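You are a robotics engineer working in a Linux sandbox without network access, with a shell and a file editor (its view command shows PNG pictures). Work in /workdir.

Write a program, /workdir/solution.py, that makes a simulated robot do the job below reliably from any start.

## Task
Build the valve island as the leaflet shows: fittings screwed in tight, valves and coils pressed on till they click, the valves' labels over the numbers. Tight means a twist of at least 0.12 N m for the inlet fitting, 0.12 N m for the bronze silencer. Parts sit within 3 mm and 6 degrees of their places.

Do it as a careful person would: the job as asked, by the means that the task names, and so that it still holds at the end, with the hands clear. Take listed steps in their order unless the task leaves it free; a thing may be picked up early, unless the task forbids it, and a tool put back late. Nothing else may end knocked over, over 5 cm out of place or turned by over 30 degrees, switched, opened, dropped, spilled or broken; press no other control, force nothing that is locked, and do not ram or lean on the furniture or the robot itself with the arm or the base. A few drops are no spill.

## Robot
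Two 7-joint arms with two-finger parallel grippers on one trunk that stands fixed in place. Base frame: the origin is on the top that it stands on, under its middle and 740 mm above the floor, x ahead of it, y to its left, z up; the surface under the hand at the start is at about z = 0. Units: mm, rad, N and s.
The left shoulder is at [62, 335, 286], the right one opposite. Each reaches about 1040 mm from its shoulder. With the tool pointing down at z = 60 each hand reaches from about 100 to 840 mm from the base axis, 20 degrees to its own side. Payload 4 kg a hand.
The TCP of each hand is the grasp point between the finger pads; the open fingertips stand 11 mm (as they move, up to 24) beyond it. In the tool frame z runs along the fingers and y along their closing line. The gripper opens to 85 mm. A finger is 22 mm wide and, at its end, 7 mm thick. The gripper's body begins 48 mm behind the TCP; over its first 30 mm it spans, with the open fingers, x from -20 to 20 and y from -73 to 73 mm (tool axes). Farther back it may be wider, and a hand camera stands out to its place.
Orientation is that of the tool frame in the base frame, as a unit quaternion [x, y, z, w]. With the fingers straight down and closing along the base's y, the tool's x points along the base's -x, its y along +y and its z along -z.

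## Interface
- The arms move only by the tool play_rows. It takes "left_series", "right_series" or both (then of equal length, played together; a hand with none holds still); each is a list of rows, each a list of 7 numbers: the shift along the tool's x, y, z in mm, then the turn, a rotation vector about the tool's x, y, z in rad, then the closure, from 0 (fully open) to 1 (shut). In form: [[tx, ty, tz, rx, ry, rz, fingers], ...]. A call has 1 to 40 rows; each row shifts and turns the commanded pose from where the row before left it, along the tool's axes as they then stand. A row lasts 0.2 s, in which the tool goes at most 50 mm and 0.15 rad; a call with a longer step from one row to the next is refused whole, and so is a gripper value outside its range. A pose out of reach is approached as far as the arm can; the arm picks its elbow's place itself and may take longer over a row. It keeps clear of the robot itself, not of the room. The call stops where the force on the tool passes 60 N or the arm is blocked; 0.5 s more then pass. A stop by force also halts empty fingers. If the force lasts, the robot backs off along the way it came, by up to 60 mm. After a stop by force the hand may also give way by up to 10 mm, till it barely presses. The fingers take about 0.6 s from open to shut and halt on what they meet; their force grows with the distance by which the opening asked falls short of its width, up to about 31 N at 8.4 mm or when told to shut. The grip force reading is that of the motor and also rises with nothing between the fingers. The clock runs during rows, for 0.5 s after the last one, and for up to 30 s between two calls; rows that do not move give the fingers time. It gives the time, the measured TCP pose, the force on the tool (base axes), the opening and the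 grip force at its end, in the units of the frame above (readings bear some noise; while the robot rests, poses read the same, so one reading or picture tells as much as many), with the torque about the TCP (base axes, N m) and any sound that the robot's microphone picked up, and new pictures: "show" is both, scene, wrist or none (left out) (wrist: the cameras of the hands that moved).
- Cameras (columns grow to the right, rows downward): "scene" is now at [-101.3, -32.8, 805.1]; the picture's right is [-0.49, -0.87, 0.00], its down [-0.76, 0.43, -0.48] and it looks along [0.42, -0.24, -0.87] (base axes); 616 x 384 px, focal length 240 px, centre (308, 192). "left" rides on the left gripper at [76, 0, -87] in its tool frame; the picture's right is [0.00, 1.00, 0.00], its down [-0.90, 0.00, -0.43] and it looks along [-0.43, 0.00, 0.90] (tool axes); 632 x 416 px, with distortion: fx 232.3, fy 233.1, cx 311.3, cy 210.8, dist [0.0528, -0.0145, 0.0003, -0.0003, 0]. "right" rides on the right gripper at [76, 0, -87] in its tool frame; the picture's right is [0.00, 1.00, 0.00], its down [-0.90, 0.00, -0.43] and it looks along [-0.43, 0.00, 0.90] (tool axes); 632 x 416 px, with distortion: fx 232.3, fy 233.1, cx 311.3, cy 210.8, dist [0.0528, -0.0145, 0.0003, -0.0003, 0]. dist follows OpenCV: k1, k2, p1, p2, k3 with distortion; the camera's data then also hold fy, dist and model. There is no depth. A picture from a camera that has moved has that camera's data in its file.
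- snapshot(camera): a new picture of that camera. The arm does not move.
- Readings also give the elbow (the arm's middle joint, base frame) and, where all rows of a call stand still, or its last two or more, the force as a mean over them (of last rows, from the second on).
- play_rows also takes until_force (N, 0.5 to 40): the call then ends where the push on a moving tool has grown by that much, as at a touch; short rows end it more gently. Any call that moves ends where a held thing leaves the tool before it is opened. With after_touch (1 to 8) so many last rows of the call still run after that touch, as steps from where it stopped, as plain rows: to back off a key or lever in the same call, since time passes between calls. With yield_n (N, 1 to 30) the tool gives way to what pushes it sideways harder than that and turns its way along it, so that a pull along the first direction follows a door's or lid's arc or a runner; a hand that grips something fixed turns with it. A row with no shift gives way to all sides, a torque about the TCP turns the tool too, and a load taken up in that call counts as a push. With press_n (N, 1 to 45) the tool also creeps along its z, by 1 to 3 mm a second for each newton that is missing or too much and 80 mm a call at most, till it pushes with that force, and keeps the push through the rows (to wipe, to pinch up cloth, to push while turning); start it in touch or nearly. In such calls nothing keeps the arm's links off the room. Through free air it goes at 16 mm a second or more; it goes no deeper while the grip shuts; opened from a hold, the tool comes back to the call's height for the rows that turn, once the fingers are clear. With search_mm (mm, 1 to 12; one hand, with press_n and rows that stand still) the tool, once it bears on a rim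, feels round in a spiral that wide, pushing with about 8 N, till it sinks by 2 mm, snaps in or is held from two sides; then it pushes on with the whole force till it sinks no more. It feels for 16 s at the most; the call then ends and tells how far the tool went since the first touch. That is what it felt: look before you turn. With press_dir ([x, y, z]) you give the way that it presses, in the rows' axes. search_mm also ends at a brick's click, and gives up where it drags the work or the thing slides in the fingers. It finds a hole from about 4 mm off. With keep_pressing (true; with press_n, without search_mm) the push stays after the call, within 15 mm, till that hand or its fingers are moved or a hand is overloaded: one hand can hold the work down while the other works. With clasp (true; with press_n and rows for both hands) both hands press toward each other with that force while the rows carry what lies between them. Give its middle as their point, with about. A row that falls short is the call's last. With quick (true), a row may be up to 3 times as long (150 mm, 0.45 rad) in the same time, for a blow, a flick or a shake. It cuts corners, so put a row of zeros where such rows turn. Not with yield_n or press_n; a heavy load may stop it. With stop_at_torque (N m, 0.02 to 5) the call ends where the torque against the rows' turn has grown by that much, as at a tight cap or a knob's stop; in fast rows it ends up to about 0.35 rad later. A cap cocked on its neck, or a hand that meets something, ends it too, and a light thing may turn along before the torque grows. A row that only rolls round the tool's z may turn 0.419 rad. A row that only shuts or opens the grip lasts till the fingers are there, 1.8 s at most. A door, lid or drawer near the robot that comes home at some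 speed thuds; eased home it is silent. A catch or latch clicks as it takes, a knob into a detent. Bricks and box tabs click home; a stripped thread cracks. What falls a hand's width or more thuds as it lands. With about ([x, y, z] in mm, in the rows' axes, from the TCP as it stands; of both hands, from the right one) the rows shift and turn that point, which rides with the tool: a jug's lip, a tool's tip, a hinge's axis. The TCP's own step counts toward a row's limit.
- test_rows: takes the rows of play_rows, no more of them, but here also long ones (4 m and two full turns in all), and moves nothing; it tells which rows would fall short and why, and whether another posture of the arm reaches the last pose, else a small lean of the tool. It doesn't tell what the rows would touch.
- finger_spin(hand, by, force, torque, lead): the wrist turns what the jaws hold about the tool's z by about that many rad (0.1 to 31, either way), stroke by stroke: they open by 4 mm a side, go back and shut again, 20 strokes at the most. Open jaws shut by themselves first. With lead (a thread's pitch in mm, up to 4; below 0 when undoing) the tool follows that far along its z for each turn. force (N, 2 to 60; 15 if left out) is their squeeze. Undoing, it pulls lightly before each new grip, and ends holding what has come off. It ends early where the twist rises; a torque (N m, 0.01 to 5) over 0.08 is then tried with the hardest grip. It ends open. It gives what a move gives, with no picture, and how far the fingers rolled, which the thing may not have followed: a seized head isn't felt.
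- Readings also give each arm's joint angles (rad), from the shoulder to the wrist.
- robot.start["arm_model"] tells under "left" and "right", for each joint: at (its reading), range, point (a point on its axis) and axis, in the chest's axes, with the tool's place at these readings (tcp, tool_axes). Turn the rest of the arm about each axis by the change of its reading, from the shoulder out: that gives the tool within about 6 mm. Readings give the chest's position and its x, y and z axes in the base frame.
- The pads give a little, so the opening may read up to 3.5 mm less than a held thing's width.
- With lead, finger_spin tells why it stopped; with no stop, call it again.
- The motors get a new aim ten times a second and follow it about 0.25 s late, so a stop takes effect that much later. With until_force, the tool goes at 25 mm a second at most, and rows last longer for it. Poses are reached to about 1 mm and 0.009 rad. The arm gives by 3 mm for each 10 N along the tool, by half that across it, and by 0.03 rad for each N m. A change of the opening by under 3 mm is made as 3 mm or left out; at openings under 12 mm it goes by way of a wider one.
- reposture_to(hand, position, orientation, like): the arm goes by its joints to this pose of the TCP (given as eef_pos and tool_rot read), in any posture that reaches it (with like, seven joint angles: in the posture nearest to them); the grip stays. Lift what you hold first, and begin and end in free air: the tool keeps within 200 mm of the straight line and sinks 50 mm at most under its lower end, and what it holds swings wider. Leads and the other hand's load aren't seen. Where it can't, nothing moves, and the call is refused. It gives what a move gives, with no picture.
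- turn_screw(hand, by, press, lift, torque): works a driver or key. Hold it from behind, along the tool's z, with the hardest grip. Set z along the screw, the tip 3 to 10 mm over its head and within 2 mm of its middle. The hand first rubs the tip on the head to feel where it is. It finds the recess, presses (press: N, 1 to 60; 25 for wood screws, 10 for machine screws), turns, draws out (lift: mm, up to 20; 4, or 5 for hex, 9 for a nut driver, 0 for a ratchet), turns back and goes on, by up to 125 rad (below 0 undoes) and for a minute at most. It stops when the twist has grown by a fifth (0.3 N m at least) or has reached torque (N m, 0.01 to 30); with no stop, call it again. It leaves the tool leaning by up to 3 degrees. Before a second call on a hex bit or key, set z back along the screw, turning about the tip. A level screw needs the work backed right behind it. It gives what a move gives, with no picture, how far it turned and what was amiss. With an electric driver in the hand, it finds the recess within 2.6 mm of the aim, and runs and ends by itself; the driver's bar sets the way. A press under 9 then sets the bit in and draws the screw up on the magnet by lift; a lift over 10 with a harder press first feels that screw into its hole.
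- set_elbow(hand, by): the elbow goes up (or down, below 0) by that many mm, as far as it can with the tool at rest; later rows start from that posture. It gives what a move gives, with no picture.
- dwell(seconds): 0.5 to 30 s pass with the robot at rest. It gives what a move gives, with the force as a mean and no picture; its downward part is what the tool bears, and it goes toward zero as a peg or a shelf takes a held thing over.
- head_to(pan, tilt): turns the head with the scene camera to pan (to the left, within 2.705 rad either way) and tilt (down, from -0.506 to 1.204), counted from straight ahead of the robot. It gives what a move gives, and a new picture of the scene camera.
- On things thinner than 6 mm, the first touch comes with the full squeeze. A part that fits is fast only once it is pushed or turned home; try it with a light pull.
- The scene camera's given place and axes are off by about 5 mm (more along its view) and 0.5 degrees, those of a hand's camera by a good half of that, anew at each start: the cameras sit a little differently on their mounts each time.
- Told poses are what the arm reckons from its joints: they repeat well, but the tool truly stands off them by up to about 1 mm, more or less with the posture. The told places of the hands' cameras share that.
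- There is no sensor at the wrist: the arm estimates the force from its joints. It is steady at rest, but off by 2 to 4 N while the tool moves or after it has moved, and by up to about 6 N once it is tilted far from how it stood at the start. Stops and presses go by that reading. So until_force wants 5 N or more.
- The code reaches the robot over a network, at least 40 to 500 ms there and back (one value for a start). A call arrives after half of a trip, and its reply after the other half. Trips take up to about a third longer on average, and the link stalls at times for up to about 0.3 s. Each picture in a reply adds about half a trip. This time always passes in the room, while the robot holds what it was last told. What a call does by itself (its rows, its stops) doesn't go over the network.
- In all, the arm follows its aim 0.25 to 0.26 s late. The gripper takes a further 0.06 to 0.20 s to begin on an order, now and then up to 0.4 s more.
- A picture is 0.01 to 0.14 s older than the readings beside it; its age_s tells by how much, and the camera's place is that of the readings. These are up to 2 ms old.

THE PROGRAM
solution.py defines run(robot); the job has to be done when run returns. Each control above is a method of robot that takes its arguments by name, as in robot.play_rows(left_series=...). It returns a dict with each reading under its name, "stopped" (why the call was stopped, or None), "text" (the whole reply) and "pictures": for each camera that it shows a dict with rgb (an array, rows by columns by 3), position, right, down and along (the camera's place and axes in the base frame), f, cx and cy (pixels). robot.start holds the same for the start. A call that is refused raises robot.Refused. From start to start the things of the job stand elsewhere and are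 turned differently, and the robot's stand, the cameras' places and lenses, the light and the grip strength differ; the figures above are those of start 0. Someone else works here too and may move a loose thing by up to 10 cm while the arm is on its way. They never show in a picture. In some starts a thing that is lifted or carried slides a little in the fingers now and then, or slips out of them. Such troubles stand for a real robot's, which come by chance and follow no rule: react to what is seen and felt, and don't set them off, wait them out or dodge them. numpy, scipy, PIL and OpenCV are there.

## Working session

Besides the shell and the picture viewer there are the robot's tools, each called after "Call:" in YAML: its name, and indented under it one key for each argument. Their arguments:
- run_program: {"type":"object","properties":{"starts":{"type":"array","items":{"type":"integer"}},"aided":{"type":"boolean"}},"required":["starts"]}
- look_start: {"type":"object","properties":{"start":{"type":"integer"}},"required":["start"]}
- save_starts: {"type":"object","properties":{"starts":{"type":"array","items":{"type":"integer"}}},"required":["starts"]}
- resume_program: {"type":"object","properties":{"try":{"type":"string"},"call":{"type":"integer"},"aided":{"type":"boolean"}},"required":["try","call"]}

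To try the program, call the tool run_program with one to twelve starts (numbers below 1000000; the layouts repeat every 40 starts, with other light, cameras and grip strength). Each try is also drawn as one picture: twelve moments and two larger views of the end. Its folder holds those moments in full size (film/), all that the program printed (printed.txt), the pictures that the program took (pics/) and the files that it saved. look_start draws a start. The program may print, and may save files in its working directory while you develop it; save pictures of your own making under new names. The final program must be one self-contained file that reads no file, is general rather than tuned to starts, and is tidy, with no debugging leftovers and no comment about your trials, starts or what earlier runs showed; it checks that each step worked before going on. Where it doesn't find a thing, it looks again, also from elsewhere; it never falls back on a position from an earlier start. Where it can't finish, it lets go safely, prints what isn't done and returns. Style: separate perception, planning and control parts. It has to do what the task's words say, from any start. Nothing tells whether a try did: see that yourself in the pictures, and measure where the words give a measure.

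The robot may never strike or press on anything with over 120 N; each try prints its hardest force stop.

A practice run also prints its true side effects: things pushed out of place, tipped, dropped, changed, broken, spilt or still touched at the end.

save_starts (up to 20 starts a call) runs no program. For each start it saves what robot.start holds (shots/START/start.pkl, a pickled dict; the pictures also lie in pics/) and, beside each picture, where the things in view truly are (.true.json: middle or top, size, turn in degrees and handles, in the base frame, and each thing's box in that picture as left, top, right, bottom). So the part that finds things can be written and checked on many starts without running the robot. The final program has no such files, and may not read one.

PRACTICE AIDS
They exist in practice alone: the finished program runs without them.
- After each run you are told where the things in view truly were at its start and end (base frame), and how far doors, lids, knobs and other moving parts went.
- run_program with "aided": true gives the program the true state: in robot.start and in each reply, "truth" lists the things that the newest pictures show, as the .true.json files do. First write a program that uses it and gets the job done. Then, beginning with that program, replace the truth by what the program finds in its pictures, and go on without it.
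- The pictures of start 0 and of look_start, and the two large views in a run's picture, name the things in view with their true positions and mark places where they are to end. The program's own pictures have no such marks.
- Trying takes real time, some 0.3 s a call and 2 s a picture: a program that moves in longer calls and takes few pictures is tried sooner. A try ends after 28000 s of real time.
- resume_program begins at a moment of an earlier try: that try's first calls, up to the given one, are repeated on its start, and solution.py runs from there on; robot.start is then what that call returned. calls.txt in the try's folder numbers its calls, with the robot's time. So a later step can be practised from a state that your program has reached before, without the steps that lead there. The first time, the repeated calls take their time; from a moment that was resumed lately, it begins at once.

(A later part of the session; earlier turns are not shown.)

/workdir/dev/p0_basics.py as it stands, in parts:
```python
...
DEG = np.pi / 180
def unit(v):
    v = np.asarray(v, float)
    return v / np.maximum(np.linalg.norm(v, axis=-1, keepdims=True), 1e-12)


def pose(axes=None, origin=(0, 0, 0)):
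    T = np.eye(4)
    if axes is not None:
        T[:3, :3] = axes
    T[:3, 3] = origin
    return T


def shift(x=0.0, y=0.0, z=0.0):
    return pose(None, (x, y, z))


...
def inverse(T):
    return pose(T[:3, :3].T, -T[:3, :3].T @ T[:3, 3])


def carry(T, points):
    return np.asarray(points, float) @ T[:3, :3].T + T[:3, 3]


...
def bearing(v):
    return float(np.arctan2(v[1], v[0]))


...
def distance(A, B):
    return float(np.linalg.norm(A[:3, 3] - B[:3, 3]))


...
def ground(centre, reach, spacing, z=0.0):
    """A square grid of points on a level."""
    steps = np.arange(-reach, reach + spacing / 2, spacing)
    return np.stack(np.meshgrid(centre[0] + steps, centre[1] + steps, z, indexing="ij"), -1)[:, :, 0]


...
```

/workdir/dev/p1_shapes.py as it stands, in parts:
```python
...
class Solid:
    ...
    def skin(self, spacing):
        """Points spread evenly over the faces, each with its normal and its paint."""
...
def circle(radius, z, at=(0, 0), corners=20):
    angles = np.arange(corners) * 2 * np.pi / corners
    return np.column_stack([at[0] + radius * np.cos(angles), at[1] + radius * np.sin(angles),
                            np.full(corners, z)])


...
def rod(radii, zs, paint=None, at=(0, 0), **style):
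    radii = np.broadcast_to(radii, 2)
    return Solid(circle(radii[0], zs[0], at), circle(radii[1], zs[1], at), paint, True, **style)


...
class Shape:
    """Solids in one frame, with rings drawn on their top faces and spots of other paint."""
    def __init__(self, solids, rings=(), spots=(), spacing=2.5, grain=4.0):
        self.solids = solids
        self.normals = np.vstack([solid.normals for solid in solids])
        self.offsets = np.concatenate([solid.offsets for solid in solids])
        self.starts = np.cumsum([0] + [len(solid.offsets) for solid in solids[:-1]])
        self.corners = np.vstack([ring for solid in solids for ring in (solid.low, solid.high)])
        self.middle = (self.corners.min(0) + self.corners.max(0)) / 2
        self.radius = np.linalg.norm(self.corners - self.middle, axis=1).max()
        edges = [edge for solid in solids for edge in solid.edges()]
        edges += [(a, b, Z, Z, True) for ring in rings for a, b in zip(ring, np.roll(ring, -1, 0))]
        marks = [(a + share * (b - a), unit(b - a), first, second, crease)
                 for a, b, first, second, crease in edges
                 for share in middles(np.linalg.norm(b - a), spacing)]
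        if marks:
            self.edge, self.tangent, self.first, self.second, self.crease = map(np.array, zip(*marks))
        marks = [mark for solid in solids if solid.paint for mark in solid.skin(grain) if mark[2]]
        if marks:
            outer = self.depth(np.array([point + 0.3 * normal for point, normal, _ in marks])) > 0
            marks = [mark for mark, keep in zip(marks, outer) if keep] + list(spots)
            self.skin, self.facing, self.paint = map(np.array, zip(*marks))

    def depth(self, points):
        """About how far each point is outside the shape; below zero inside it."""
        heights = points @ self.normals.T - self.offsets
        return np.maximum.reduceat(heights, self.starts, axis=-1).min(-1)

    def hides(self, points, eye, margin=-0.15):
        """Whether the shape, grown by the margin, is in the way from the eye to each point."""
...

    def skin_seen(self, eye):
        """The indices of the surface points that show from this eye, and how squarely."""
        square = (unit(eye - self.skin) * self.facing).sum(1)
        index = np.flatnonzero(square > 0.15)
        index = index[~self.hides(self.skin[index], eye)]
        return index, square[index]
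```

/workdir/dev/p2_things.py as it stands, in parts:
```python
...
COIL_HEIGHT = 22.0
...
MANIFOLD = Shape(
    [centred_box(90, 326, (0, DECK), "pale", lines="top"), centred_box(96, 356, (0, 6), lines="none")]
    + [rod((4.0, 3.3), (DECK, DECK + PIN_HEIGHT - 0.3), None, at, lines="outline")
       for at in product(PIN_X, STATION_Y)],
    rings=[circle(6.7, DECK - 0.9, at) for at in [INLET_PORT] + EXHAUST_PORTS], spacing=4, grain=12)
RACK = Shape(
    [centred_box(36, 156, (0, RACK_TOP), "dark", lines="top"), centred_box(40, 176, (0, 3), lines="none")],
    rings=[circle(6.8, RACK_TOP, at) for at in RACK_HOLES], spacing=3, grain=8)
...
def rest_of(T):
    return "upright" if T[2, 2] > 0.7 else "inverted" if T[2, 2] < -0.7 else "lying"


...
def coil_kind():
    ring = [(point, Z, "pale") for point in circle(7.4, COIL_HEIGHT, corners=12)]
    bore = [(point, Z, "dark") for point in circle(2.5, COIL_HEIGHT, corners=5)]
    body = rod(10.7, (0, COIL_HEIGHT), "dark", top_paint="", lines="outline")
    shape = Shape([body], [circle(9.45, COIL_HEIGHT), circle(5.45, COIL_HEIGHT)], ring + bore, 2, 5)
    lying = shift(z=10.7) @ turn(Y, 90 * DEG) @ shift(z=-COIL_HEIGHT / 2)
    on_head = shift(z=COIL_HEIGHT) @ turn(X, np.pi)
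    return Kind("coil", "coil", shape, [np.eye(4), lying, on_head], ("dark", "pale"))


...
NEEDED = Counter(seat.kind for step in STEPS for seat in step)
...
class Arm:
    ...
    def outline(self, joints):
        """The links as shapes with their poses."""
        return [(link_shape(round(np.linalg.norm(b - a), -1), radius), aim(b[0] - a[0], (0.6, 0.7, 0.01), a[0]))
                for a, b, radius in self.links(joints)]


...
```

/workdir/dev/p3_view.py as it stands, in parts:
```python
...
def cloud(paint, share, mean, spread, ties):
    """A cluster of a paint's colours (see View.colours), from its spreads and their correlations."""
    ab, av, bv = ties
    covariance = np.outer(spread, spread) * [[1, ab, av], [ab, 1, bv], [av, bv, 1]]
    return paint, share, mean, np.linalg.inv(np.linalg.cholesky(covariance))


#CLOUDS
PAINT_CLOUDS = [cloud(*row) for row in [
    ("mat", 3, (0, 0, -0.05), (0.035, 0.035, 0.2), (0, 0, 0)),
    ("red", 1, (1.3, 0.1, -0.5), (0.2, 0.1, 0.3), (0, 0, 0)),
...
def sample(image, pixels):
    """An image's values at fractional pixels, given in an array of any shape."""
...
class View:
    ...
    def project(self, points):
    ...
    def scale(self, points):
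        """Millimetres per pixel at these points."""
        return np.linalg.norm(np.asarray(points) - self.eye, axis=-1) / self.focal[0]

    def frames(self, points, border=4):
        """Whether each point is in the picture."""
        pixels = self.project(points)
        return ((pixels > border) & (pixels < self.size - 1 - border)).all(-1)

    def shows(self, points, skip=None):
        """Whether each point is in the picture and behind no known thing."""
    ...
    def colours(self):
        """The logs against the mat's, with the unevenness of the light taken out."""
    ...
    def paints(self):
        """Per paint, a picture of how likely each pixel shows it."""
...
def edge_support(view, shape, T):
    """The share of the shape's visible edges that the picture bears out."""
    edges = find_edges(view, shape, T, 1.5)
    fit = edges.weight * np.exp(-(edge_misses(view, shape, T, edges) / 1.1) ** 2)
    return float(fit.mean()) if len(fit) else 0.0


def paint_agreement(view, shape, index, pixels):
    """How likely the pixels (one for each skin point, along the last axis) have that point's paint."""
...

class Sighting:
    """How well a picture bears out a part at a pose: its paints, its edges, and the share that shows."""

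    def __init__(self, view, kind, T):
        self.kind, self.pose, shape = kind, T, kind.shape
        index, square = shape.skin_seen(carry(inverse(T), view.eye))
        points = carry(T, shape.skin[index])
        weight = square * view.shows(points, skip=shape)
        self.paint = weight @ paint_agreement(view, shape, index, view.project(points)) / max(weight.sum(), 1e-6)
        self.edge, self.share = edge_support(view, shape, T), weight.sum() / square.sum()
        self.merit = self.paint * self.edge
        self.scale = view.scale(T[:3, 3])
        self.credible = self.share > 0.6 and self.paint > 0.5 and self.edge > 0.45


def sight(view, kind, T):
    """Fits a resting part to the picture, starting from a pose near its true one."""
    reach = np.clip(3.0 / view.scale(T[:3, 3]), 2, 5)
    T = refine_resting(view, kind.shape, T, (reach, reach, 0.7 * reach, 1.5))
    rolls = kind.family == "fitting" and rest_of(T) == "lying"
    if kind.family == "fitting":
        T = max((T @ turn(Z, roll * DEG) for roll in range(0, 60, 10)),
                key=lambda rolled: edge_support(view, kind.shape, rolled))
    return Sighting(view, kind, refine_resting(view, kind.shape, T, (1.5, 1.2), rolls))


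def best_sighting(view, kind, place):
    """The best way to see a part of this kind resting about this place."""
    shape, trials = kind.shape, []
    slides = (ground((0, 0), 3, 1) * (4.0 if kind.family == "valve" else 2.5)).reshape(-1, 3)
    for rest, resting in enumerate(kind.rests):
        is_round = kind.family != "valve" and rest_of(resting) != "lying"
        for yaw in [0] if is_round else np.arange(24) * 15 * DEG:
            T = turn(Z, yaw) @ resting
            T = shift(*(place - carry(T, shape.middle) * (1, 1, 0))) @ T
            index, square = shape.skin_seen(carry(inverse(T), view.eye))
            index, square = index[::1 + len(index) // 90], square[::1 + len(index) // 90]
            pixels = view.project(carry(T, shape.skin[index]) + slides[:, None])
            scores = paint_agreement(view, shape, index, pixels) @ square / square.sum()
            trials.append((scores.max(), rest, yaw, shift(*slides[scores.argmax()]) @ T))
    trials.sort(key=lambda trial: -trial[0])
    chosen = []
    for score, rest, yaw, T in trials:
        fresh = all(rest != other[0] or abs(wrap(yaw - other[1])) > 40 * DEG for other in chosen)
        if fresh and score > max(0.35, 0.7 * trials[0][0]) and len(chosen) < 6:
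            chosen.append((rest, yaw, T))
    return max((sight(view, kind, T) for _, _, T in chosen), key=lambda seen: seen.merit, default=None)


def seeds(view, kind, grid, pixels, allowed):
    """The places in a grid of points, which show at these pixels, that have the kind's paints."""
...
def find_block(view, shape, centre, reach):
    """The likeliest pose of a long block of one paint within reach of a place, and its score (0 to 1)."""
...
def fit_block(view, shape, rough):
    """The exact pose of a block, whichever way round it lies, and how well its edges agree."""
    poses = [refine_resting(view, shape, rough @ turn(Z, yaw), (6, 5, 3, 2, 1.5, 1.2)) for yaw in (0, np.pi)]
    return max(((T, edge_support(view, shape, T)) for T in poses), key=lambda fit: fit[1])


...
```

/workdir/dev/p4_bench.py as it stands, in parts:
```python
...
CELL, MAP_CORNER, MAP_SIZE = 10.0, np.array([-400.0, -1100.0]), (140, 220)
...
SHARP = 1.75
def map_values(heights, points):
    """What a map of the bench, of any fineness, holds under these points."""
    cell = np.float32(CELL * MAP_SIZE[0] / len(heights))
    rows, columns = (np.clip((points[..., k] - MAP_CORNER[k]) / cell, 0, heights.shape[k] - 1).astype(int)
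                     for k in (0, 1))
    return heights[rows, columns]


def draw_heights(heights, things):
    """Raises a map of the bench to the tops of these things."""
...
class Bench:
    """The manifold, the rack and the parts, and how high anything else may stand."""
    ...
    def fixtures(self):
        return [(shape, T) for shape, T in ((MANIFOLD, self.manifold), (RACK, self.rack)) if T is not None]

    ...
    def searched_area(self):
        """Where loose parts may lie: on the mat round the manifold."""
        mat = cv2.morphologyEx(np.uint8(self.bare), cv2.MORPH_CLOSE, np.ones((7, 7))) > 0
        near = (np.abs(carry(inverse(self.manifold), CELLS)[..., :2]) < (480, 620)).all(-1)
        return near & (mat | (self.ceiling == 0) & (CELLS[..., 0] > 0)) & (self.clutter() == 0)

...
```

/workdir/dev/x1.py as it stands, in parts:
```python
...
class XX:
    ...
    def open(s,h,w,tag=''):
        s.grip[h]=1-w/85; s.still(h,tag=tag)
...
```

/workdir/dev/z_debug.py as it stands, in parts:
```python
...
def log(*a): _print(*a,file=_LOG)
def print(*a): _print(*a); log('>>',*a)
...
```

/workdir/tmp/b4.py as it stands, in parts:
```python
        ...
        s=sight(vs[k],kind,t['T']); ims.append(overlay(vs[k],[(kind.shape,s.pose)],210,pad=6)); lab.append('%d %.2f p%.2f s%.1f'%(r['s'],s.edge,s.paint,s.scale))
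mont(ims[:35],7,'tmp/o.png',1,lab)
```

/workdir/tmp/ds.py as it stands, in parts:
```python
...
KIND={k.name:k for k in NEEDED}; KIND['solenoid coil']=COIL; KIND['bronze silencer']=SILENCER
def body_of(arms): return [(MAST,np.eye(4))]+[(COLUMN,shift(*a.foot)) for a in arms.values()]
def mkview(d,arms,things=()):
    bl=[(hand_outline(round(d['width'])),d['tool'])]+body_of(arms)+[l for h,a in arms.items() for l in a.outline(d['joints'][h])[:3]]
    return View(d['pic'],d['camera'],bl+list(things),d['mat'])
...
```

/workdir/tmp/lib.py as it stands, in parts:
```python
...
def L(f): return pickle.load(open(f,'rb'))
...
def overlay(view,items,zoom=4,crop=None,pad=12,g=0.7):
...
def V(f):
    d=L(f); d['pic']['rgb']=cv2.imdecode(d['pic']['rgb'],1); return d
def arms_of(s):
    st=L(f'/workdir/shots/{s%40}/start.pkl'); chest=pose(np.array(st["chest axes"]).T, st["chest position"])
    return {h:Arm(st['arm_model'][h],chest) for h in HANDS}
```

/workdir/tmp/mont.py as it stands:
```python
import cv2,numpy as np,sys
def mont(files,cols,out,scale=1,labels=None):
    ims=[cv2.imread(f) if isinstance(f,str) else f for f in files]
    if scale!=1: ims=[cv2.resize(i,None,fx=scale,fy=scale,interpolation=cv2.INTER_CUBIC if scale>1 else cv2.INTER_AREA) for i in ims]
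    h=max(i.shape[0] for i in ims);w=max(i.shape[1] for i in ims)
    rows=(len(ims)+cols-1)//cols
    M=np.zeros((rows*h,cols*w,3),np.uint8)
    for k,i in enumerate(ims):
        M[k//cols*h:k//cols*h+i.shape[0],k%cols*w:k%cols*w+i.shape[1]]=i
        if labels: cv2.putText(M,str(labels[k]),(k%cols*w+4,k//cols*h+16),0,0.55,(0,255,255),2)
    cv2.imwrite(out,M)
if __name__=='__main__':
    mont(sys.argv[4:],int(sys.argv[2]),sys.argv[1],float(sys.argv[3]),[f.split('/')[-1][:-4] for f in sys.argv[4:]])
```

```bash
cd /workdir; python3 - <<'E'
p='dev/p2_things.py'; s=open(p).read()
old=s[s.index('    body = rod(10.7'):s.index('    lying = shift(z=10.7)')]
new='''    solids = [rod(10.7, (0, COIL_HEIGHT), "dark", top_paint="", lines="outline"),
              rod(11.05, (13.5, 18.5), "bronze", top_paint="", lines="none")]
    shape = Shape(solids, [circle(9.45, COIL_HEIGHT), circle(5.45, COIL_HEIGHT)], ring + bore, 2, 4.4)
'''
open(p,'w').write(s.replace(old,new))
E
cat > tmp/b6.py <<'E'
import sys; sys.path.insert(0,'/workdir/tmp')
from ds import *
R=L('tmp/ds.pkl')
def one(r):
    rng=np.random.default_rng(0); S={}
    arms=arms_of(r['s'])
    for k,f in enumerate(r['fs']):
        th=[t for t in r['things'] if t['views'] is None or k in t['views']]
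        items=[(MANIFOLD,r['M'])]+[(KIND[t['name']].shape,t['T']) for t in th]
        v=mkview(V(f),arms,items)
        def add(shape,T,tag):
            i,sq=shape.skin_seen(carry(inverse(T),v.eye)); P=carry(T,shape.skin[i]); ok=v.shows(P,skip=shape)&(rng.random(len(i))<sq*min(1,150/len(i)))
            c=sample(v.colours,v.project(P[ok]))
            for p in set(shape.paint[i[ok]]): S.setdefault((str(p),tag),[]).append(c[shape.paint[i[ok]]==p])
        for t in th:
            if v.scale(t['c'])<1.75 and v.frames(t['c'],20) and v.shows(t['c'][None],skip=KIND[t['name']].shape)[0]:
                s=sight(v,KIND[t['name']],t['T'])
                if s.edge>0.4 and distance(s.pose,t['T'])<4: add(s.kind.shape,s.pose,t['name'])
        if v.frames(r['M'][:3,3],20): add(MANIFOLD,r['M'],'manifold')
        P=carry(r['M'],np.c_[rng.uniform(-190,190,3000),rng.uniform(-560,430,3000),np.zeros(3000)]); P=P[(P[:,0]>30)&(v.scale(P)<1.8)]
        near=np.vstack([t['c']*(1,1,0)+np.c_[rng.normal(0,30,(60,2)),np.zeros(60)] for t in th]); near=near[v.scale(near)<1.8]
        for Q,tag in((P,'far'),(near,'near')):
            if len(Q)==0: continue
            loc=carry(inverse(r['M']),Q)
            ok=(np.abs(loc[:,0]-165)>60)|(np.abs(loc[:,1]+288)>130)
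            ok&=loc[:,0]<215
            for d in((0,0,0),(3,0,0),(-3,0,0),(0,3,0),(0,-3,0)): ok&=v.shows(Q+d)
            S.setdefault(('mat',tag),[]).append(sample(v.colours,v.project(Q[ok])))
    return {k:np.vstack(v) for k,v in S.items()}
from multiprocessing import Pool
cv2.setNumThreads(1)
A=Pool(2).map(one,R); pickle.dump(A,open('tmp/col.pkl','wb'))
for key in sorted({k for a in A for k in a}):
    c=np.vstack([a[key] for a in A if key in a]); print(key,len(c),np.median(c,0),np.percentile(c,5,axis=0),np.percentile(c,95,axis=0))
E
time python3 tmp/b6.py
```

```text
('blue', 'blue valve') 2453 [-0.15  0.62 -0.07] [-0.29  0.32 -0.89] [-0.01  0.7   0.08]
('blue', 'inlet fitting') 486 [-0.22  0.61 -0.28] [-0.55  0.2  -0.96] [0.05 0.81 0.31]
('bronze', 'coil') 859 [ 0.27 -0.27 -0.53] [ 0.15 -0.47 -0.93] [ 0.33 -0.09 -0.21]
('bronze', 'inlet fitting') 349 [ 0.28 -0.27 -0.07] [ 0.08 -0.48 -0.64] [ 0.38 -0.05  0.67]
('bronze', 'silencer') 1577 [ 0.39 -0.41 -0.11] [ 0.15 -0.56 -0.82] [ 0.46 -0.19  0.67]
('dark', 'coil') 4488 [ 0.13 -0.02 -1.5 ] [-0.04 -0.29 -2.04] [ 0.32  0.17 -0.59]
('green', 'green valve') 2745 [-0.37 -0.23 -0.16] [-0.55 -0.34 -1.09] [-0.11 -0.09  0.  ]
('mat', 'far') 87342 [0.   0.   0.01] [-0.02 -0.02 -0.1 ] [0.04 0.03 0.08]
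('mat', 'near') 26193 [0.01 0.   0.01] [-0.02 -0.02 -0.18] [0.04 0.03 0.09]
('orange', 'orange valve') 1785 [ 0.83 -0.46  0.05] [ 0.61 -0.75 -0.89] [ 0.91 -0.23  0.22]
('pale', 'blue valve') 1534 [0.18 0.06 0.15] [ 0.02 -0.05 -0.62] [0.23 0.21 0.69]
('pale', 'coil') 3311 [0.18 0.12 0.62] [0.14 0.08 0.28] [0.2  0.15 0.93]
('pale', 'green valve') 1407 [0.19 0.05 0.26] [ 0.02 -0.07 -0.6 ] [0.22 0.1  0.71]
('pale', 'inlet fitting') 1699 [0.17 0.07 0.38] [ 0.08 -0.02 -0.32] [0.21 0.16 0.92]
('pale', 'manifold') 7013 [0.2  0.09 0.64] [ 0.14  0.   -0.08] [0.23 0.12 0.9 ]
('pale', 'orange valve') 1122 [0.21 0.05 0.23] [ 0.05 -0.06 -0.54] [0.39 0.1  0.73]
('pale', 'red valve') 1456 [0.21 0.05 0.23] [ 0.07 -0.05 -0.63] [0.5  0.11 0.74]
('pale', 'white valve') 4001 [0.2  0.08 0.62] [ 0.08 -0.04 -0.5 ] [0.22 0.1  0.92]
('pale', 'yellow valve') 1590 [0.21 0.03 0.22] [ 0.05 -0.18 -0.55] [0.29 0.09 0.75]
('red', 'red valve') 2814 [ 1.05  0.06 -0.16] [ 0.63 -0.05 -1.08] [1.29 0.1  0.07]
('yellow', 'yellow valve') 3112 [ 0.4  -1.    0.19] [ 0.29 -1.49 -0.73] [ 0.43 -0.47  0.4 ]
real	0m26.898s
user	0m47.225s
sys	0m1.115s
```

```bash
cd /workdir; cat > tmp/b7.py <<'E'
import sys; sys.path.insert(0,'/workdir/tmp')
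from lib import *
A=L('tmp/col.pkl'); rng=np.random.default_rng(1)
D={}
for key in sorted({k for a in A for k in a}):
    c=np.vstack([a[key] for a in A if key in a]); n={'silencer':3000,'near':9000,'far':4000,'white valve':2500}.get(key[1],3000 if key[0] not in('pale','bronze') else 1000)
    if key==('blue','inlet fitting'): n=1500
    D.setdefault(key[0],[]).append(c[rng.integers(len(c),size=n)])
D={k:np.vstack(v) for k,v in D.items()}
def dens(x,m,C):
    Li=np.linalg.inv(np.linalg.cholesky(C)); d=(((x-m)@Li.T)**2).sum(1); return np.linalg.det(Li)/(1+d/6)**4.5,d
def em(x,K,floor,out):
    best=None
    for trial in range(4):
        o=np.argsort(x[:,2]+rng.normal(0,0.15*trial,len(x))); parts=np.array_split(o,K); m=[x[p].mean(0) for p in parts]; C=[np.cov(x[p].T)+floor for p in parts]; w=np.ones(K)/K
        for it in range(60):
            dd=[dens(x,a,b) for a,b in zip(m,C)]; r=np.array([wk*d[0] for wk,d in zip(w,dd)]); tot=r.sum(0)+out; r/=tot
            for k in range(K):
                u=r[k]*9/(6+dd[k][1]); m[k]=u@x/u.sum(); C[k]=((x-m[k]).T*u)@(x-m[k])/r[k].sum()+floor
            w=r.sum(1)/r.sum()
        ll=np.log(tot).mean()
        if best is None or ll>best[0]: best=(ll,w,m,C)
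    return best[1:]
rows=[]
fl=np.diag([0.014,0.014,0.05])**2
for p,K,prior,mul,out in[('mat',2,4,0.7,0.3),('pale',3,1.5,1,0.05),('dark',2,1,1.5,0.05),('bronze',2,1,1.5,0.05),('red',2,.5,2.5,.02),('blue',2,.6,2.5,.02),('yellow',2,.5,2.5,.02),('green',2,.5,2,.02),('orange',2,.5,2.5,.02)]:
    w,m,C=em(D[p],K,fl*mul**2,out)
    for k in np.argsort(-w):
        sd=np.sqrt(np.diag(C[k])); cc=C[k]/np.outer(sd,sd)
        rows.append((p,round(float(w[k]*prior),2),tuple(m[k].round(2).tolist()),tuple(sd.round(3).tolist()),tuple(cc[[0,0,1],[1,2,2]].round(1).tolist())))
cl=[cloud(*r) for r in rows]
def probs(x):
    o={}
    for p,sh,m,Li in cl: o[p]=o.get(p,0)+sh*np.linalg.det(Li)/(1+(((x-m)@Li.T)**2).sum(1)/6)**4.5
    t=sum(o.values())+1e-4; return {p:v/t for p,v in o.items()}
for p,x in D.items(): print(p.ljust(7),{q:round(float(v.mean()),2) for q,v in probs(x).items() if v.mean()>0.015})
txt='PAINT_CLOUDS = [cloud(*row) for row in [\n'+''.join('    ("%s", %s, %s, %s, %s),\n'%r for r in rows).replace('-0.0,','0.0,').replace('-0.0)','0.0)')+']]\n'
print(txt)
s=open('dev/p3_view.py').read(); a=s.index('#CLOUDS\n')+8; b=s.index('#END'); open('dev/p3_view.py','w').write(s[:a]+txt+s[b:])
E
python3 tmp/b7.py
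```

```text
blue    {'blue': 0.96}
bronze  {'pale': 0.03, 'dark': 0.05, 'bronze': 0.88, 'yellow': 0.02}
dark    {'mat': 0.02, 'pale': 0.05, 'dark': 0.87, 'bronze': 0.05}
green   {'mat': 0.02, 'pale': 0.02, 'green': 0.94}
mat     {'mat': 0.99}
orange  {'orange': 0.97}
pale    {'mat': 0.03, 'pale': 0.91, 'dark': 0.02, 'bronze': 0.02}
red     {'pale': 0.02, 'red': 0.97}
yellow  {'bronze': 0.06, 'yellow': 0.93}
PAINT_CLOUDS = [cloud(*row) for row in [
    ("mat", 3.86, (0.01, 0.0, 0.01), (0.02, 0.017, 0.065), (0.5, -0.1, 0.0)),
    ("mat", 0.14, (0.02, 0.01, -0.24), (0.023, 0.02, 0.13), (0.4, -0.1, 0.1)),
    ("pale", 1.1, (0.2, 0.08, 0.54), (0.027, 0.033, 0.242), (-0.5, -0.2, 0.5)),
    ("pale", 0.35, (0.1, -0.01, -0.3), (0.054, 0.04, 0.249), (0.4, 0.5, 0.6)),
    ("pale", 0.05, (0.32, -0.05, -0.04), (0.117, 0.127, 0.269), (-0.2, -0.2, 0.1)),
    ("dark", 0.53, (0.1, 0.06, -1.75), (0.094, 0.089, 0.275), (0.6, -0.5, -0.6)),
    ("dark", 0.47, (0.15, -0.14, -1.08), (0.12, 0.116, 0.389), (-0.6, -0.2, 0.4)),
    ("bronze", 0.53, (0.39, -0.38, 0.07), (0.07, 0.104, 0.324), (-0.8, -0.5, 0.7)),
    ("bronze", 0.47, (0.26, -0.34, -0.5), (0.086, 0.14, 0.231), (-0.6, 0.0, 0.2)),
    ("red", 0.4, (1.07, 0.06, -0.13), (0.148, 0.048, 0.183), (-0.4, -0.3, 0.3)),
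    ("red", 0.1, (0.89, -0.02, -0.89), (0.322, 0.052, 0.299), (-0.2, -0.4, 0.2)),
    ("blue", 0.44, (-0.16, 0.63, -0.05), (0.109, 0.081, 0.2), (-0.7, 0.3, -0.1)),
    ("blue", 0.16, (-0.21, 0.47, -0.62), (0.168, 0.203, 0.337), (-0.9, 0.4, -0.5)),
    ("yellow", 0.42, (0.4, -1.03, 0.21), (0.043, 0.259, 0.176), (-0.3, -0.1, 0.3)),
    ("yellow", 0.08, (0.34, -0.89, -0.6), (0.084, 0.391, 0.287), (-0.8, -0.3, 0.5)),
    ("green", 0.4, (-0.36, -0.22, -0.13), (0.119, 0.064, 0.156), (0.8, 0.3, 0.3)),
    ("green", 0.1, (-0.36, -0.26, -0.92), (0.198, 0.121, 0.298), (0.9, 0.6, 0.6)),
    ("orange", 0.41, (0.83, -0.46, 0.08), (0.065, 0.139, 0.167), (-0.7, -0.2, 0.3)),
    ("orange", 0.09, (0.74, -0.5, -0.79), (0.178, 0.231, 0.232), (-0.9, -0.3, 0.3)),
]]
```

```bash
cd /workdir; python3 - <<'E'
p='dev/p1_shapes.py'; s=open(p).read()
old=s[s.index('        marks = [mark for solid in solids if solid.paint'):s.index('    def depth(')]
new='''        marks = [(*mark, k) for k, solid in enumerate(solids) if solid.paint for mark in solid.skin(grain) if mark[2]]
        if marks:
            outer = self.depth(np.array([mark[0] + 0.3 * mark[1] for mark in marks])) > 0
            marks = [mark for mark, keep in zip(marks, outer) if keep] + [(*spot, len(solids)) for spot in spots]
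            self.skin, self.facing, self.paint, self.piece = map(np.array, zip(*marks))

'''
s=s.replace(old,new)
old=s[s.index('    def skin_seen('):]
new='''    def outline_seen(self, eye, gap):
        """Points that show from this eye just outside the shape's outline."""
        sight = unit(eye - self.edge)
        first, second = (sight * self.first).sum(1), (sight * self.second).sum(1)
        outward = unit(np.abs(second)[:, None] * self.first + np.abs(first)[:, None] * self.second)
        beyond = (self.edge + gap * outward - 60 * sight)[first * second < 0]
        return beyond[~self.hides(beyond, eye, gap / 2)]

    def skin_seen(self, eye):
        """The indices of the surface points that show from this eye, and their weights.

        A point counts by how squarely it shows, and for more on a small piece.
        """
        square = (unit(eye - self.skin) * self.facing).sum(1)
        index = np.flatnonzero(square > 0.15)
        index = index[~self.hides(self.skin[index], eye)]
        areas = np.bincount(self.piece[index], square[index])
        return index, square[index] / np.sqrt(areas[self.piece[index]] + 3)


'''
s=s.replace(old,new); open(p,'w').write(s)

p='dev/p3_view.py'; s=open(p).read()
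s=s.replace('''    ("pale", 1.1,''','''    ("mat", 0.05, (0.02, -0.01, -0.65), (0.03, 0.03, 0.25), (0.3, 0.0, 0.0)),
    ("pale", 1.1,''')
old=s[s.index('class Sighting'):s.index('def sight(')]
new='''class Sighting:
    """How well a picture bears out a part at a pose, each from 0 to 1.

    share is how much of it shows; paint and edge are how well its colours and edges agree;
    free is how much of what shows next to it, known things apart, is bare mat.
    """

    def __init__(self, view, kind, T):
        self.kind, self.pose, shape = kind, T, kind.shape
        eye, self.scale = carry(inverse(T), view.eye), view.scale(carry(T, shape.middle))
        index, weight = shape.skin_seen(eye)
        points = carry(T, shape.skin[index])
        shown = weight * view.shows(points, skip=shape)
        self.share = shown.sum() / max(weight.sum(), 1e-6)
        self.paint = shown @ paint_agreement(view, shape, index, view.project(points)) / max(shown.sum(), 1e-6)
        self.edge = edge_support(view, shape, T)
        around = view.on_bench(carry(T, shape.outline_seen(eye, 1.5 + 2.5 * self.scale)))
        mat = sample(view.paints["mat"], view.project(around[view.shows(around, skip=shape)]))
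        self.free = (mat.sum() + 3) / (len(mat) + 4)
        self.merit = self.paint ** 2 * self.edge * np.sqrt(self.free)
        self.credible = self.share > 0.6 and self.paint > 0.5 and self.edge > 0.3


'''
s=s.replace(old,new)
s=s.replace('''    def frames(self, points, border=4):''','''    def on_bench(self, points):
        """Where the lines of sight through these points meet the bench."""
        return self.eye + (points - self.eye) * self.eye[2] / np.maximum(self.eye[2] - points[..., 2:], 5)

    def frames(self, points, border=4):''')
s=s.replace('''            index, square = shape.skin_seen(carry(inverse(T), view.eye))
            index, square = index[::1 + len(index) // 90], square[::1 + len(index) // 90]''','''            index, weight = shape.skin_seen(carry(inverse(T), view.eye))
            index, weight = index[::1 + len(index) // 120], weight[::1 + len(index) // 120]''').replace('@ square / square.sum()','@ weight / weight.sum()')
open(p,'w').write(s)
E
cat > tmp/b8.py <<'E'
import sys; sys.path.insert(0,'/workdir/tmp')
from ds import *
R=L('tmp/ds.pkl')
def one(r):
    arms=arms_of(r['s']); out=[]; miss=[]; racks=[]; last=V(r['fs'][-1])
    b=Bench(body_of(arms)); b.manifold=r['M']; b.ceiling=last['ceiling'].astype(np.float32); b.bare=last['bare']; area=b.searched_area()
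    for k,f in enumerate(r['fs']):
        th=[t for t in r['things'] if t['views'] is None or k in t['views']]
        v=mkview(V(f),arms,[(MANIFOLD,r['M'])])
        rough,score=find_block(v,RACK,v.eye,300); T,sup=fit_block(v,RACK,rough); loc=carry(inverse(r['M']),T[:3,3])
        racks.append((k,score,sup,v.scale(T[:3,3]),np.linalg.norm(loc[:2]-(165,-288))<70,v.shows(carry(T,RACK.corners)).mean(),T))
        taken=draw_heights(np.zeros(np.multiply(MAP_SIZE,2),np.float32),b.fixtures())
        grid=ground(v.eye,360,3,14); allowed=(v.scale(grid)<SHARP)&(map_values(taken,grid)==0)&map_values(area,grid); allowed[allowed]=v.shows(grid[allowed]); px=v.project(grid)
        got=set()
        for kind in NEEDED:
            for seed in seeds(v,kind,grid,px,allowed)[:NEEDED[kind]+3]:
                s=best_sighting(v,kind,seed*(1,1,0))
                if not s: continue
                mid=carry(s.pose,kind.shape.middle); tag='false'; err=None
                for j,t in enumerate(th):
                    e=np.linalg.norm((mid-t['c'])[:2])
                    if t['name']==kind.name and e<25:
                        same=s.pose[:3,2]@t['T'][:3,2]>0.95 and (len(kind.stems)!=1 or s.pose[:3,0]@t['T'][:3,0]>0.9)
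                        tag='true' if e<5 and same else 'off'; err=e
                        if tag=='true': got.add(j)
                out.append(dict(s=r['s'],k=k,name=kind.name,tag=tag,paint=s.paint,edge=s.edge,free=s.free,share=s.share,scale=s.scale,merit=s.merit,pose=s.pose,err=err,f=f,M=r['M']))
        for j,t in enumerate(th):
            s=Sighting(v,KIND[t['name']],t['T'])
            if s.scale<SHARP-0.1 and s.share>0.85: miss.append((t['name'],j in got,r['s'],k,s.scale,t['T'],f,r['M']))
    return out,miss,racks
from multiprocessing import Pool
cv2.setNumThreads(1)
A=Pool(2).map(one,R); pickle.dump(A,open('tmp/det.pkl','wb'))
E
cat > tmp/b9.py <<'E'
import sys; sys.path.insert(0,'/workdir/tmp')
from ds import *
A=L('tmp/det.pkl'); out=[o for a in A for o in a[0]]; miss=[m for a in A for m in a[1]]
for k in NEEDED:
    m=[x[1] for x in miss if x[0]==k.name]; print(k.name,'found %d/%d'%(sum(m),len(m)))
    for tag,qs in(('true',(1,10,50)),('off',(50,90,100)),('false',(90,99,100))):
        o=[x for x in out if x['name']==k.name and x['tag']==tag and x['share']>0.6]
        if o: print('   ',tag.ljust(5),len(o),*[(key,np.percentile([x[key] for x in o],qs)) for key in('paint','edge','free','merit')])
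E
time python3 tmp/b8.py; python3 tmp/b9.py | sed 's/array(//g; s/[()]//g; s/, / /g'
```

```text
inlet fitting found 42/48
    true  49 'paint' [0.73 0.8  0.9 ] 'edge' [0.33 0.5  0.66] 'free' [0.82 0.87 0.93] 'merit' [0.18 0.34 0.52]
    off   2 'paint' [0.84 0.87 0.88] 'edge' [0.46 0.49 0.5 ] 'free' [0.85 0.87 0.88] 'merit' [0.3  0.34 0.36]
    false 128 'paint' [0.78 0.89 0.91] 'edge' [0.37 0.46 0.49] 'free' [0.59 0.92 0.98] 'merit' [0.08 0.13 0.21]
silencer found 22/23
    true  28 'paint' [0.79 0.88 0.93] 'edge' [0.35 0.4  0.52] 'free' [0.36 0.45 0.69] 'merit' [0.2  0.24 0.35]
    off   3 'paint' [0.81 0.91 0.93] 'edge' [0.35 0.43 0.45] 'free' [0.72 0.81 0.83] 'merit' [0.21 0.29 0.31]
    false 61 'paint' [0.96 0.98 0.98] 'edge' [0.68 0.71 0.72] 'free' [0.94 0.97 0.97] 'merit' [0.56 0.62 0.63]
red valve found 32/33
    true  49 'paint' [0.73 0.78 0.88] 'edge' [0.25 0.34 0.56] 'free' [0.56 0.66 0.82] 'merit' [0.13 0.2  0.37]
    off   14 'paint' [0.7  0.79 0.82] 'edge' [0.44 0.51 0.54] 'free' [0.75 0.89 0.94] 'merit' [0.15 0.26 0.34]
    false 1 'paint' [0.42 0.42 0.42] 'edge' [0.17 0.17 0.17] 'free' [0.9 0.9 0.9] 'merit' [0.03 0.03 0.03]
white valve found 24/37
    true  29 'paint' [0.81 0.87 0.93] 'edge' [0.23 0.33 0.61] 'free' [0.73 0.75 0.9 ] 'merit' [0.16 0.24 0.5 ]
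    off   45 'paint' [0.83 0.92 1.  ] 'edge' [0.44 0.63 0.67] 'free' [0.77 0.91 0.98] 'merit' [0.24 0.41 0.49]
    false 333 'paint' [0.99 1.   1.  ] 'edge' [0.33 0.55 0.75] 'free' [0.93 0.99 0.99] 'merit' [0.14 0.25 0.42]
blue valve found 29/31
    true  38 'paint' [0.73 0.79 0.89] 'edge' [0.28 0.36 0.64] 'free' [0.71 0.81 0.95] 'merit' [0.17 0.24 0.49]
    off   8 'paint' [0.53 0.63 0.74] 'edge' [0.38 0.52 0.59] 'free' [0.75 0.88 0.9 ] 'merit' [0.09 0.17 0.27]
    false 25 'paint' [0.5  0.55 0.56] 'edge' [0.38 0.46 0.47] 'free' [0.82 0.94 0.95] 'merit' [0.06 0.12 0.13]
yellow valve found 25/41
    true  33 'paint' [0.65 0.71 0.84] 'edge' [0.19 0.24 0.59] 'free' [0.66 0.77 0.91] 'merit' [0.09 0.14 0.35]
    off   41 'paint' [0.77 0.89 0.93] 'edge' [0.55 0.71 0.78] 'free' [0.81 0.93 0.99] 'merit' [0.29 0.48 0.55]
    false 17 'paint' [0.65 0.71 0.72] 'edge' [0.36 0.39 0.4 ] 'free' [0.52 0.72 0.75] 'merit' [0.09 0.1  0.1 ]
green valve found 25/33
    true  34 'paint' [0.74 0.81 0.9 ] 'edge' [0.2  0.35 0.61] 'free' [0.81 0.84 0.92] 'merit' [0.1  0.22 0.49]
    off   16 'paint' [0.8  0.95 0.95] 'edge' [0.53 0.62 0.78] 'free' [0.84 0.96 0.98] 'merit' [0.28 0.52 0.57]
    false 1 'paint' [0.56 0.56 0.56] 'edge' [0.28 0.28 0.28] 'free' [0.68 0.68 0.68] 'merit' [0.07 0.07 0.07]
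orange valve found 22/24
    true  26 'paint' [0.78 0.81 0.88] 'edge' [0.29 0.34 0.58] 'free' [0.67 0.75 0.89] 'merit' [0.15 0.22 0.43]
    off   15 'paint' [0.74 0.8  0.83] 'edge' [0.49 0.61 0.64] 'free' [0.76 0.92 0.93] 'merit' [0.24 0.27 0.29]
coil found 309/321
    true  360 'paint' [0.63 0.8  0.89] 'edge' [0.56 0.68 0.81] 'free' [0.63 0.88 0.96] 'merit' [0.26 0.45 0.61]
    off   97 'paint' [0.4  0.48 0.96] 'edge' [0.45 0.57 0.82] 'free' [0.84 0.98 0.98] 'merit' [0.07 0.1  0.66]
    false 253 'paint' [0.5  0.65 0.81] 'edge' [0.43 0.68 0.81] 'free' [0.8  0.97 0.97] 'merit' [0.05 0.11 0.53]
real	2m51.306s
user	4m59.915s
sys	0m2.609s
```

```bash
cd /workdir; cat > tmp/b10.py <<'E'
import sys; sys.path.insert(0,'/workdir/tmp')
from ds import *
A=L('tmp/det.pkl'); out=[o for a in A for o in a[0]]; ims=[]; lab=[]
for name,tag,n in(('white valve','off',7),('white valve','false',9),('yellow valve','off',5),('green valve','off',3),('coil','false',5),('coil','off',2),('inlet fitting','false',3),('inlet fitting','off',2),('silencer','off',2),('red valve','off',2)):
    for o in sorted([x for x in out if x['name']==name and x['tag']==tag and x['share']>0.6],key=lambda x:-x['merit'])[:n]:
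        v=mkview(V(o['f']),arms_of(o['s']),[(MANIFOLD,o['M'])]); im=overlay(v,[(KIND[name].shape,o['pose'])],180,pad=8)
        cv2.putText(im,'p%.2f e%.2f f%.2f'%(o['paint'],o['edge'],o['free']),(2,32),0,0.45,(0,255,255),1); ims.append(im); lab.append('%s %s %d/%d %s'%(name[:2],tag[0],o['s'],o['k'],rest_of(o['pose'])[0]))
mont(ims,8,'tmp/o.png',1,lab)
for a in A:
    print(a[0][0]['s'],' '.join('%s%.2f/%.2f/%.1f/%.1f'%('+' if ok else '-',sc,sup,scale,sh) for k,sc,sup,scale,ok,sh,T in a[2] if ok or sc>0.4))
E
python3 tmp/b10.py
```

```text
40 +0.34/0.42/1.6/0.9 -0.68/0.37/1.9/1.0 +0.31/0.41/1.9/0.6
41 +0.33/0.41/1.7/1.0 -0.47/0.37/1.4/1.0 +0.25/0.62/1.4/0.5 +0.27/0.28/1.8/1.0
44 +0.30/0.39/1.9/0.8 +0.28/0.49/1.3/1.0 -0.49/0.48/1.7/0.8 -0.45/0.38/1.3/0.9
45 +0.27/0.33/1.8/0.6
47 +0.25/0.38/1.3/1.0 +0.44/0.44/1.7/1.0 +0.31/0.38/1.3/0.6 -0.46/0.28/1.2/1.0
52 +0.27/0.47/2.0/0.3 +0.35/0.35/1.4/1.0
53 +0.35/0.38/2.1/1.0 +0.25/0.34/1.1/0.6
54 +0.27/0.34/1.3/1.0 +0.25/0.47/0.9/1.0 +0.27/0.45/2.1/0.5
55 -0.53/0.54/1.2/1.0 -0.66/0.29/1.7/1.0 -0.62/0.33/1.5/1.0
66 +0.28/0.37/1.9/0.8 -0.51/0.46/1.6/0.8
```

View /workdir/tmp/o.png

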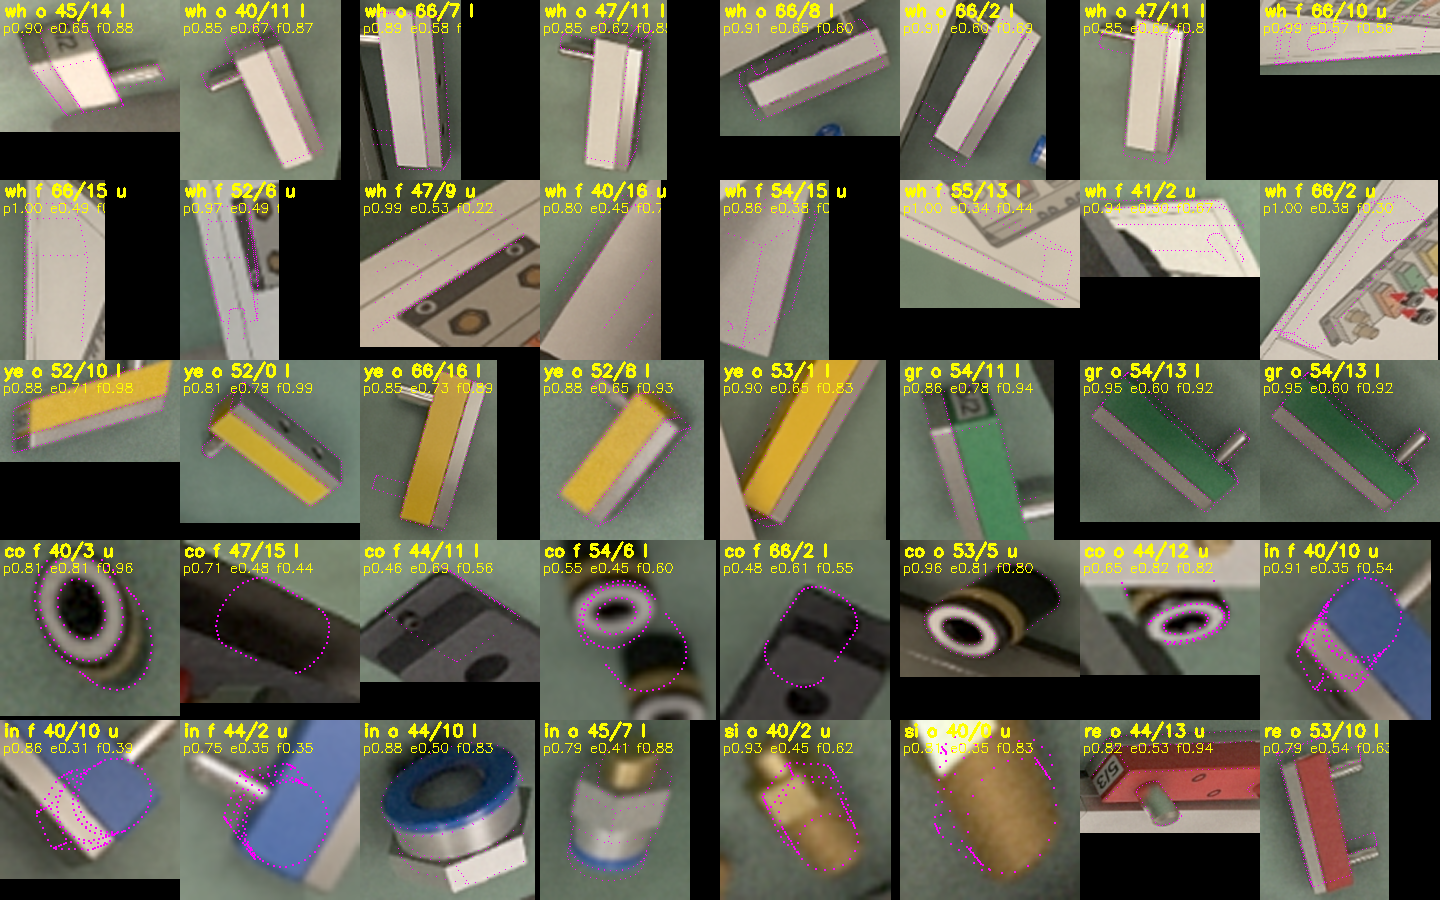

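```bash
cd /workdir; cat > tmp/b11.py <<'E'
import sys; sys.path.insert(0,'/workdir/tmp')
from ds import *
R=L('tmp/ds.pkl'); ims=[]; lab=[]; cols=[]
for r in R:
    arms=arms_of(r['s']); vs=[mkview(V(f),arms,[(MANIFOLD,r['M'])]) for f in r['fs']]; c=carry(r['M'],(165,-288,0))
    vs=sorted([v for v in vs if v.shows(ground(c,50,25).reshape(-1,3)).mean()>0.8],key=lambda v:v.scale(c))[:3]
    if not vs: continue
    for v in vs: v.paints['dark']=np.float32((v.colours[...,2]<-0.3)*(1-v.paints['mat']))
    rough,score=find_block(vs[0],RACK,c,30); T,sup=fit_block(vs[0],RACK,rough)
    loc=inverse(r['M'])@T; print(r['s'],'%.2f %.2f'%(score,sup),loc[:2,3],bearing(loc[:3,0])/DEG,end=' ')
    r['rack']=T; cc=[]
    for v in vs:
        i,w=RACK.skin_seen(carry(inverse(T),v.eye)); P=carry(T,RACK.skin[i]); cc.append(sample(v.colours,v.project(P[v.shows(P)])))
    cols.append(np.vstack(cc)); print(np.median(cols[-1],0))
    ims.append(overlay(vs[0],[(RACK,T)],300)); lab.append(r['s'])
pickle.dump(R,open('tmp/ds.pkl','wb'))
A=L('tmp/col.pkl'); A[0]['dark','rack']=np.vstack(cols); pickle.dump(A,open('tmp/col.pkl','wb'))
mont(ims,5,'tmp/o.png',1,lab)
E
python3 tmp/b11.py
```

```text
40 0.89 0.74 [ 166.6  -286.98] -179.81368686814278 [ 0.18  0.14 -0.61]
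41 0.88 0.74 [ 162.82 -292.37] -0.12338166639521037 [ 0.19  0.15 -0.59]
44 0.90 0.56 [ 165.88 -290.15] -0.9830578108423413 [ 0.19  0.15 -0.61]
45 0.88 0.45 [ 166.36 -286.61] -0.466410171129214 [ 0.19  0.15 -0.55]
47 0.65 0.25 [ 161.67 -300.45] -6.238484534267831 [ 0.19  0.14 -0.64]
52 0.91 0.74 [ 165.23 -287.08] -0.08040968418435748 [ 0.19  0.15 -0.6 ]
53 0.69 0.32 [ 165.79 -275.66] -3.0706356145772506 [ 0.19  0.15 -0.62]
54 0.89 0.73 [ 165.74 -288.93] 0.13231775907581417 [ 0.18  0.14 -0.52]
55 0.91 0.77 [ 165.58 -288.6 ] 0.05893939950464691 [ 0.19  0.15 -0.59]
66 0.83 0.39 [ 162.64 -294.4 ] 0.006496417862211637 [ 0.18  0.14 -0.56]
```

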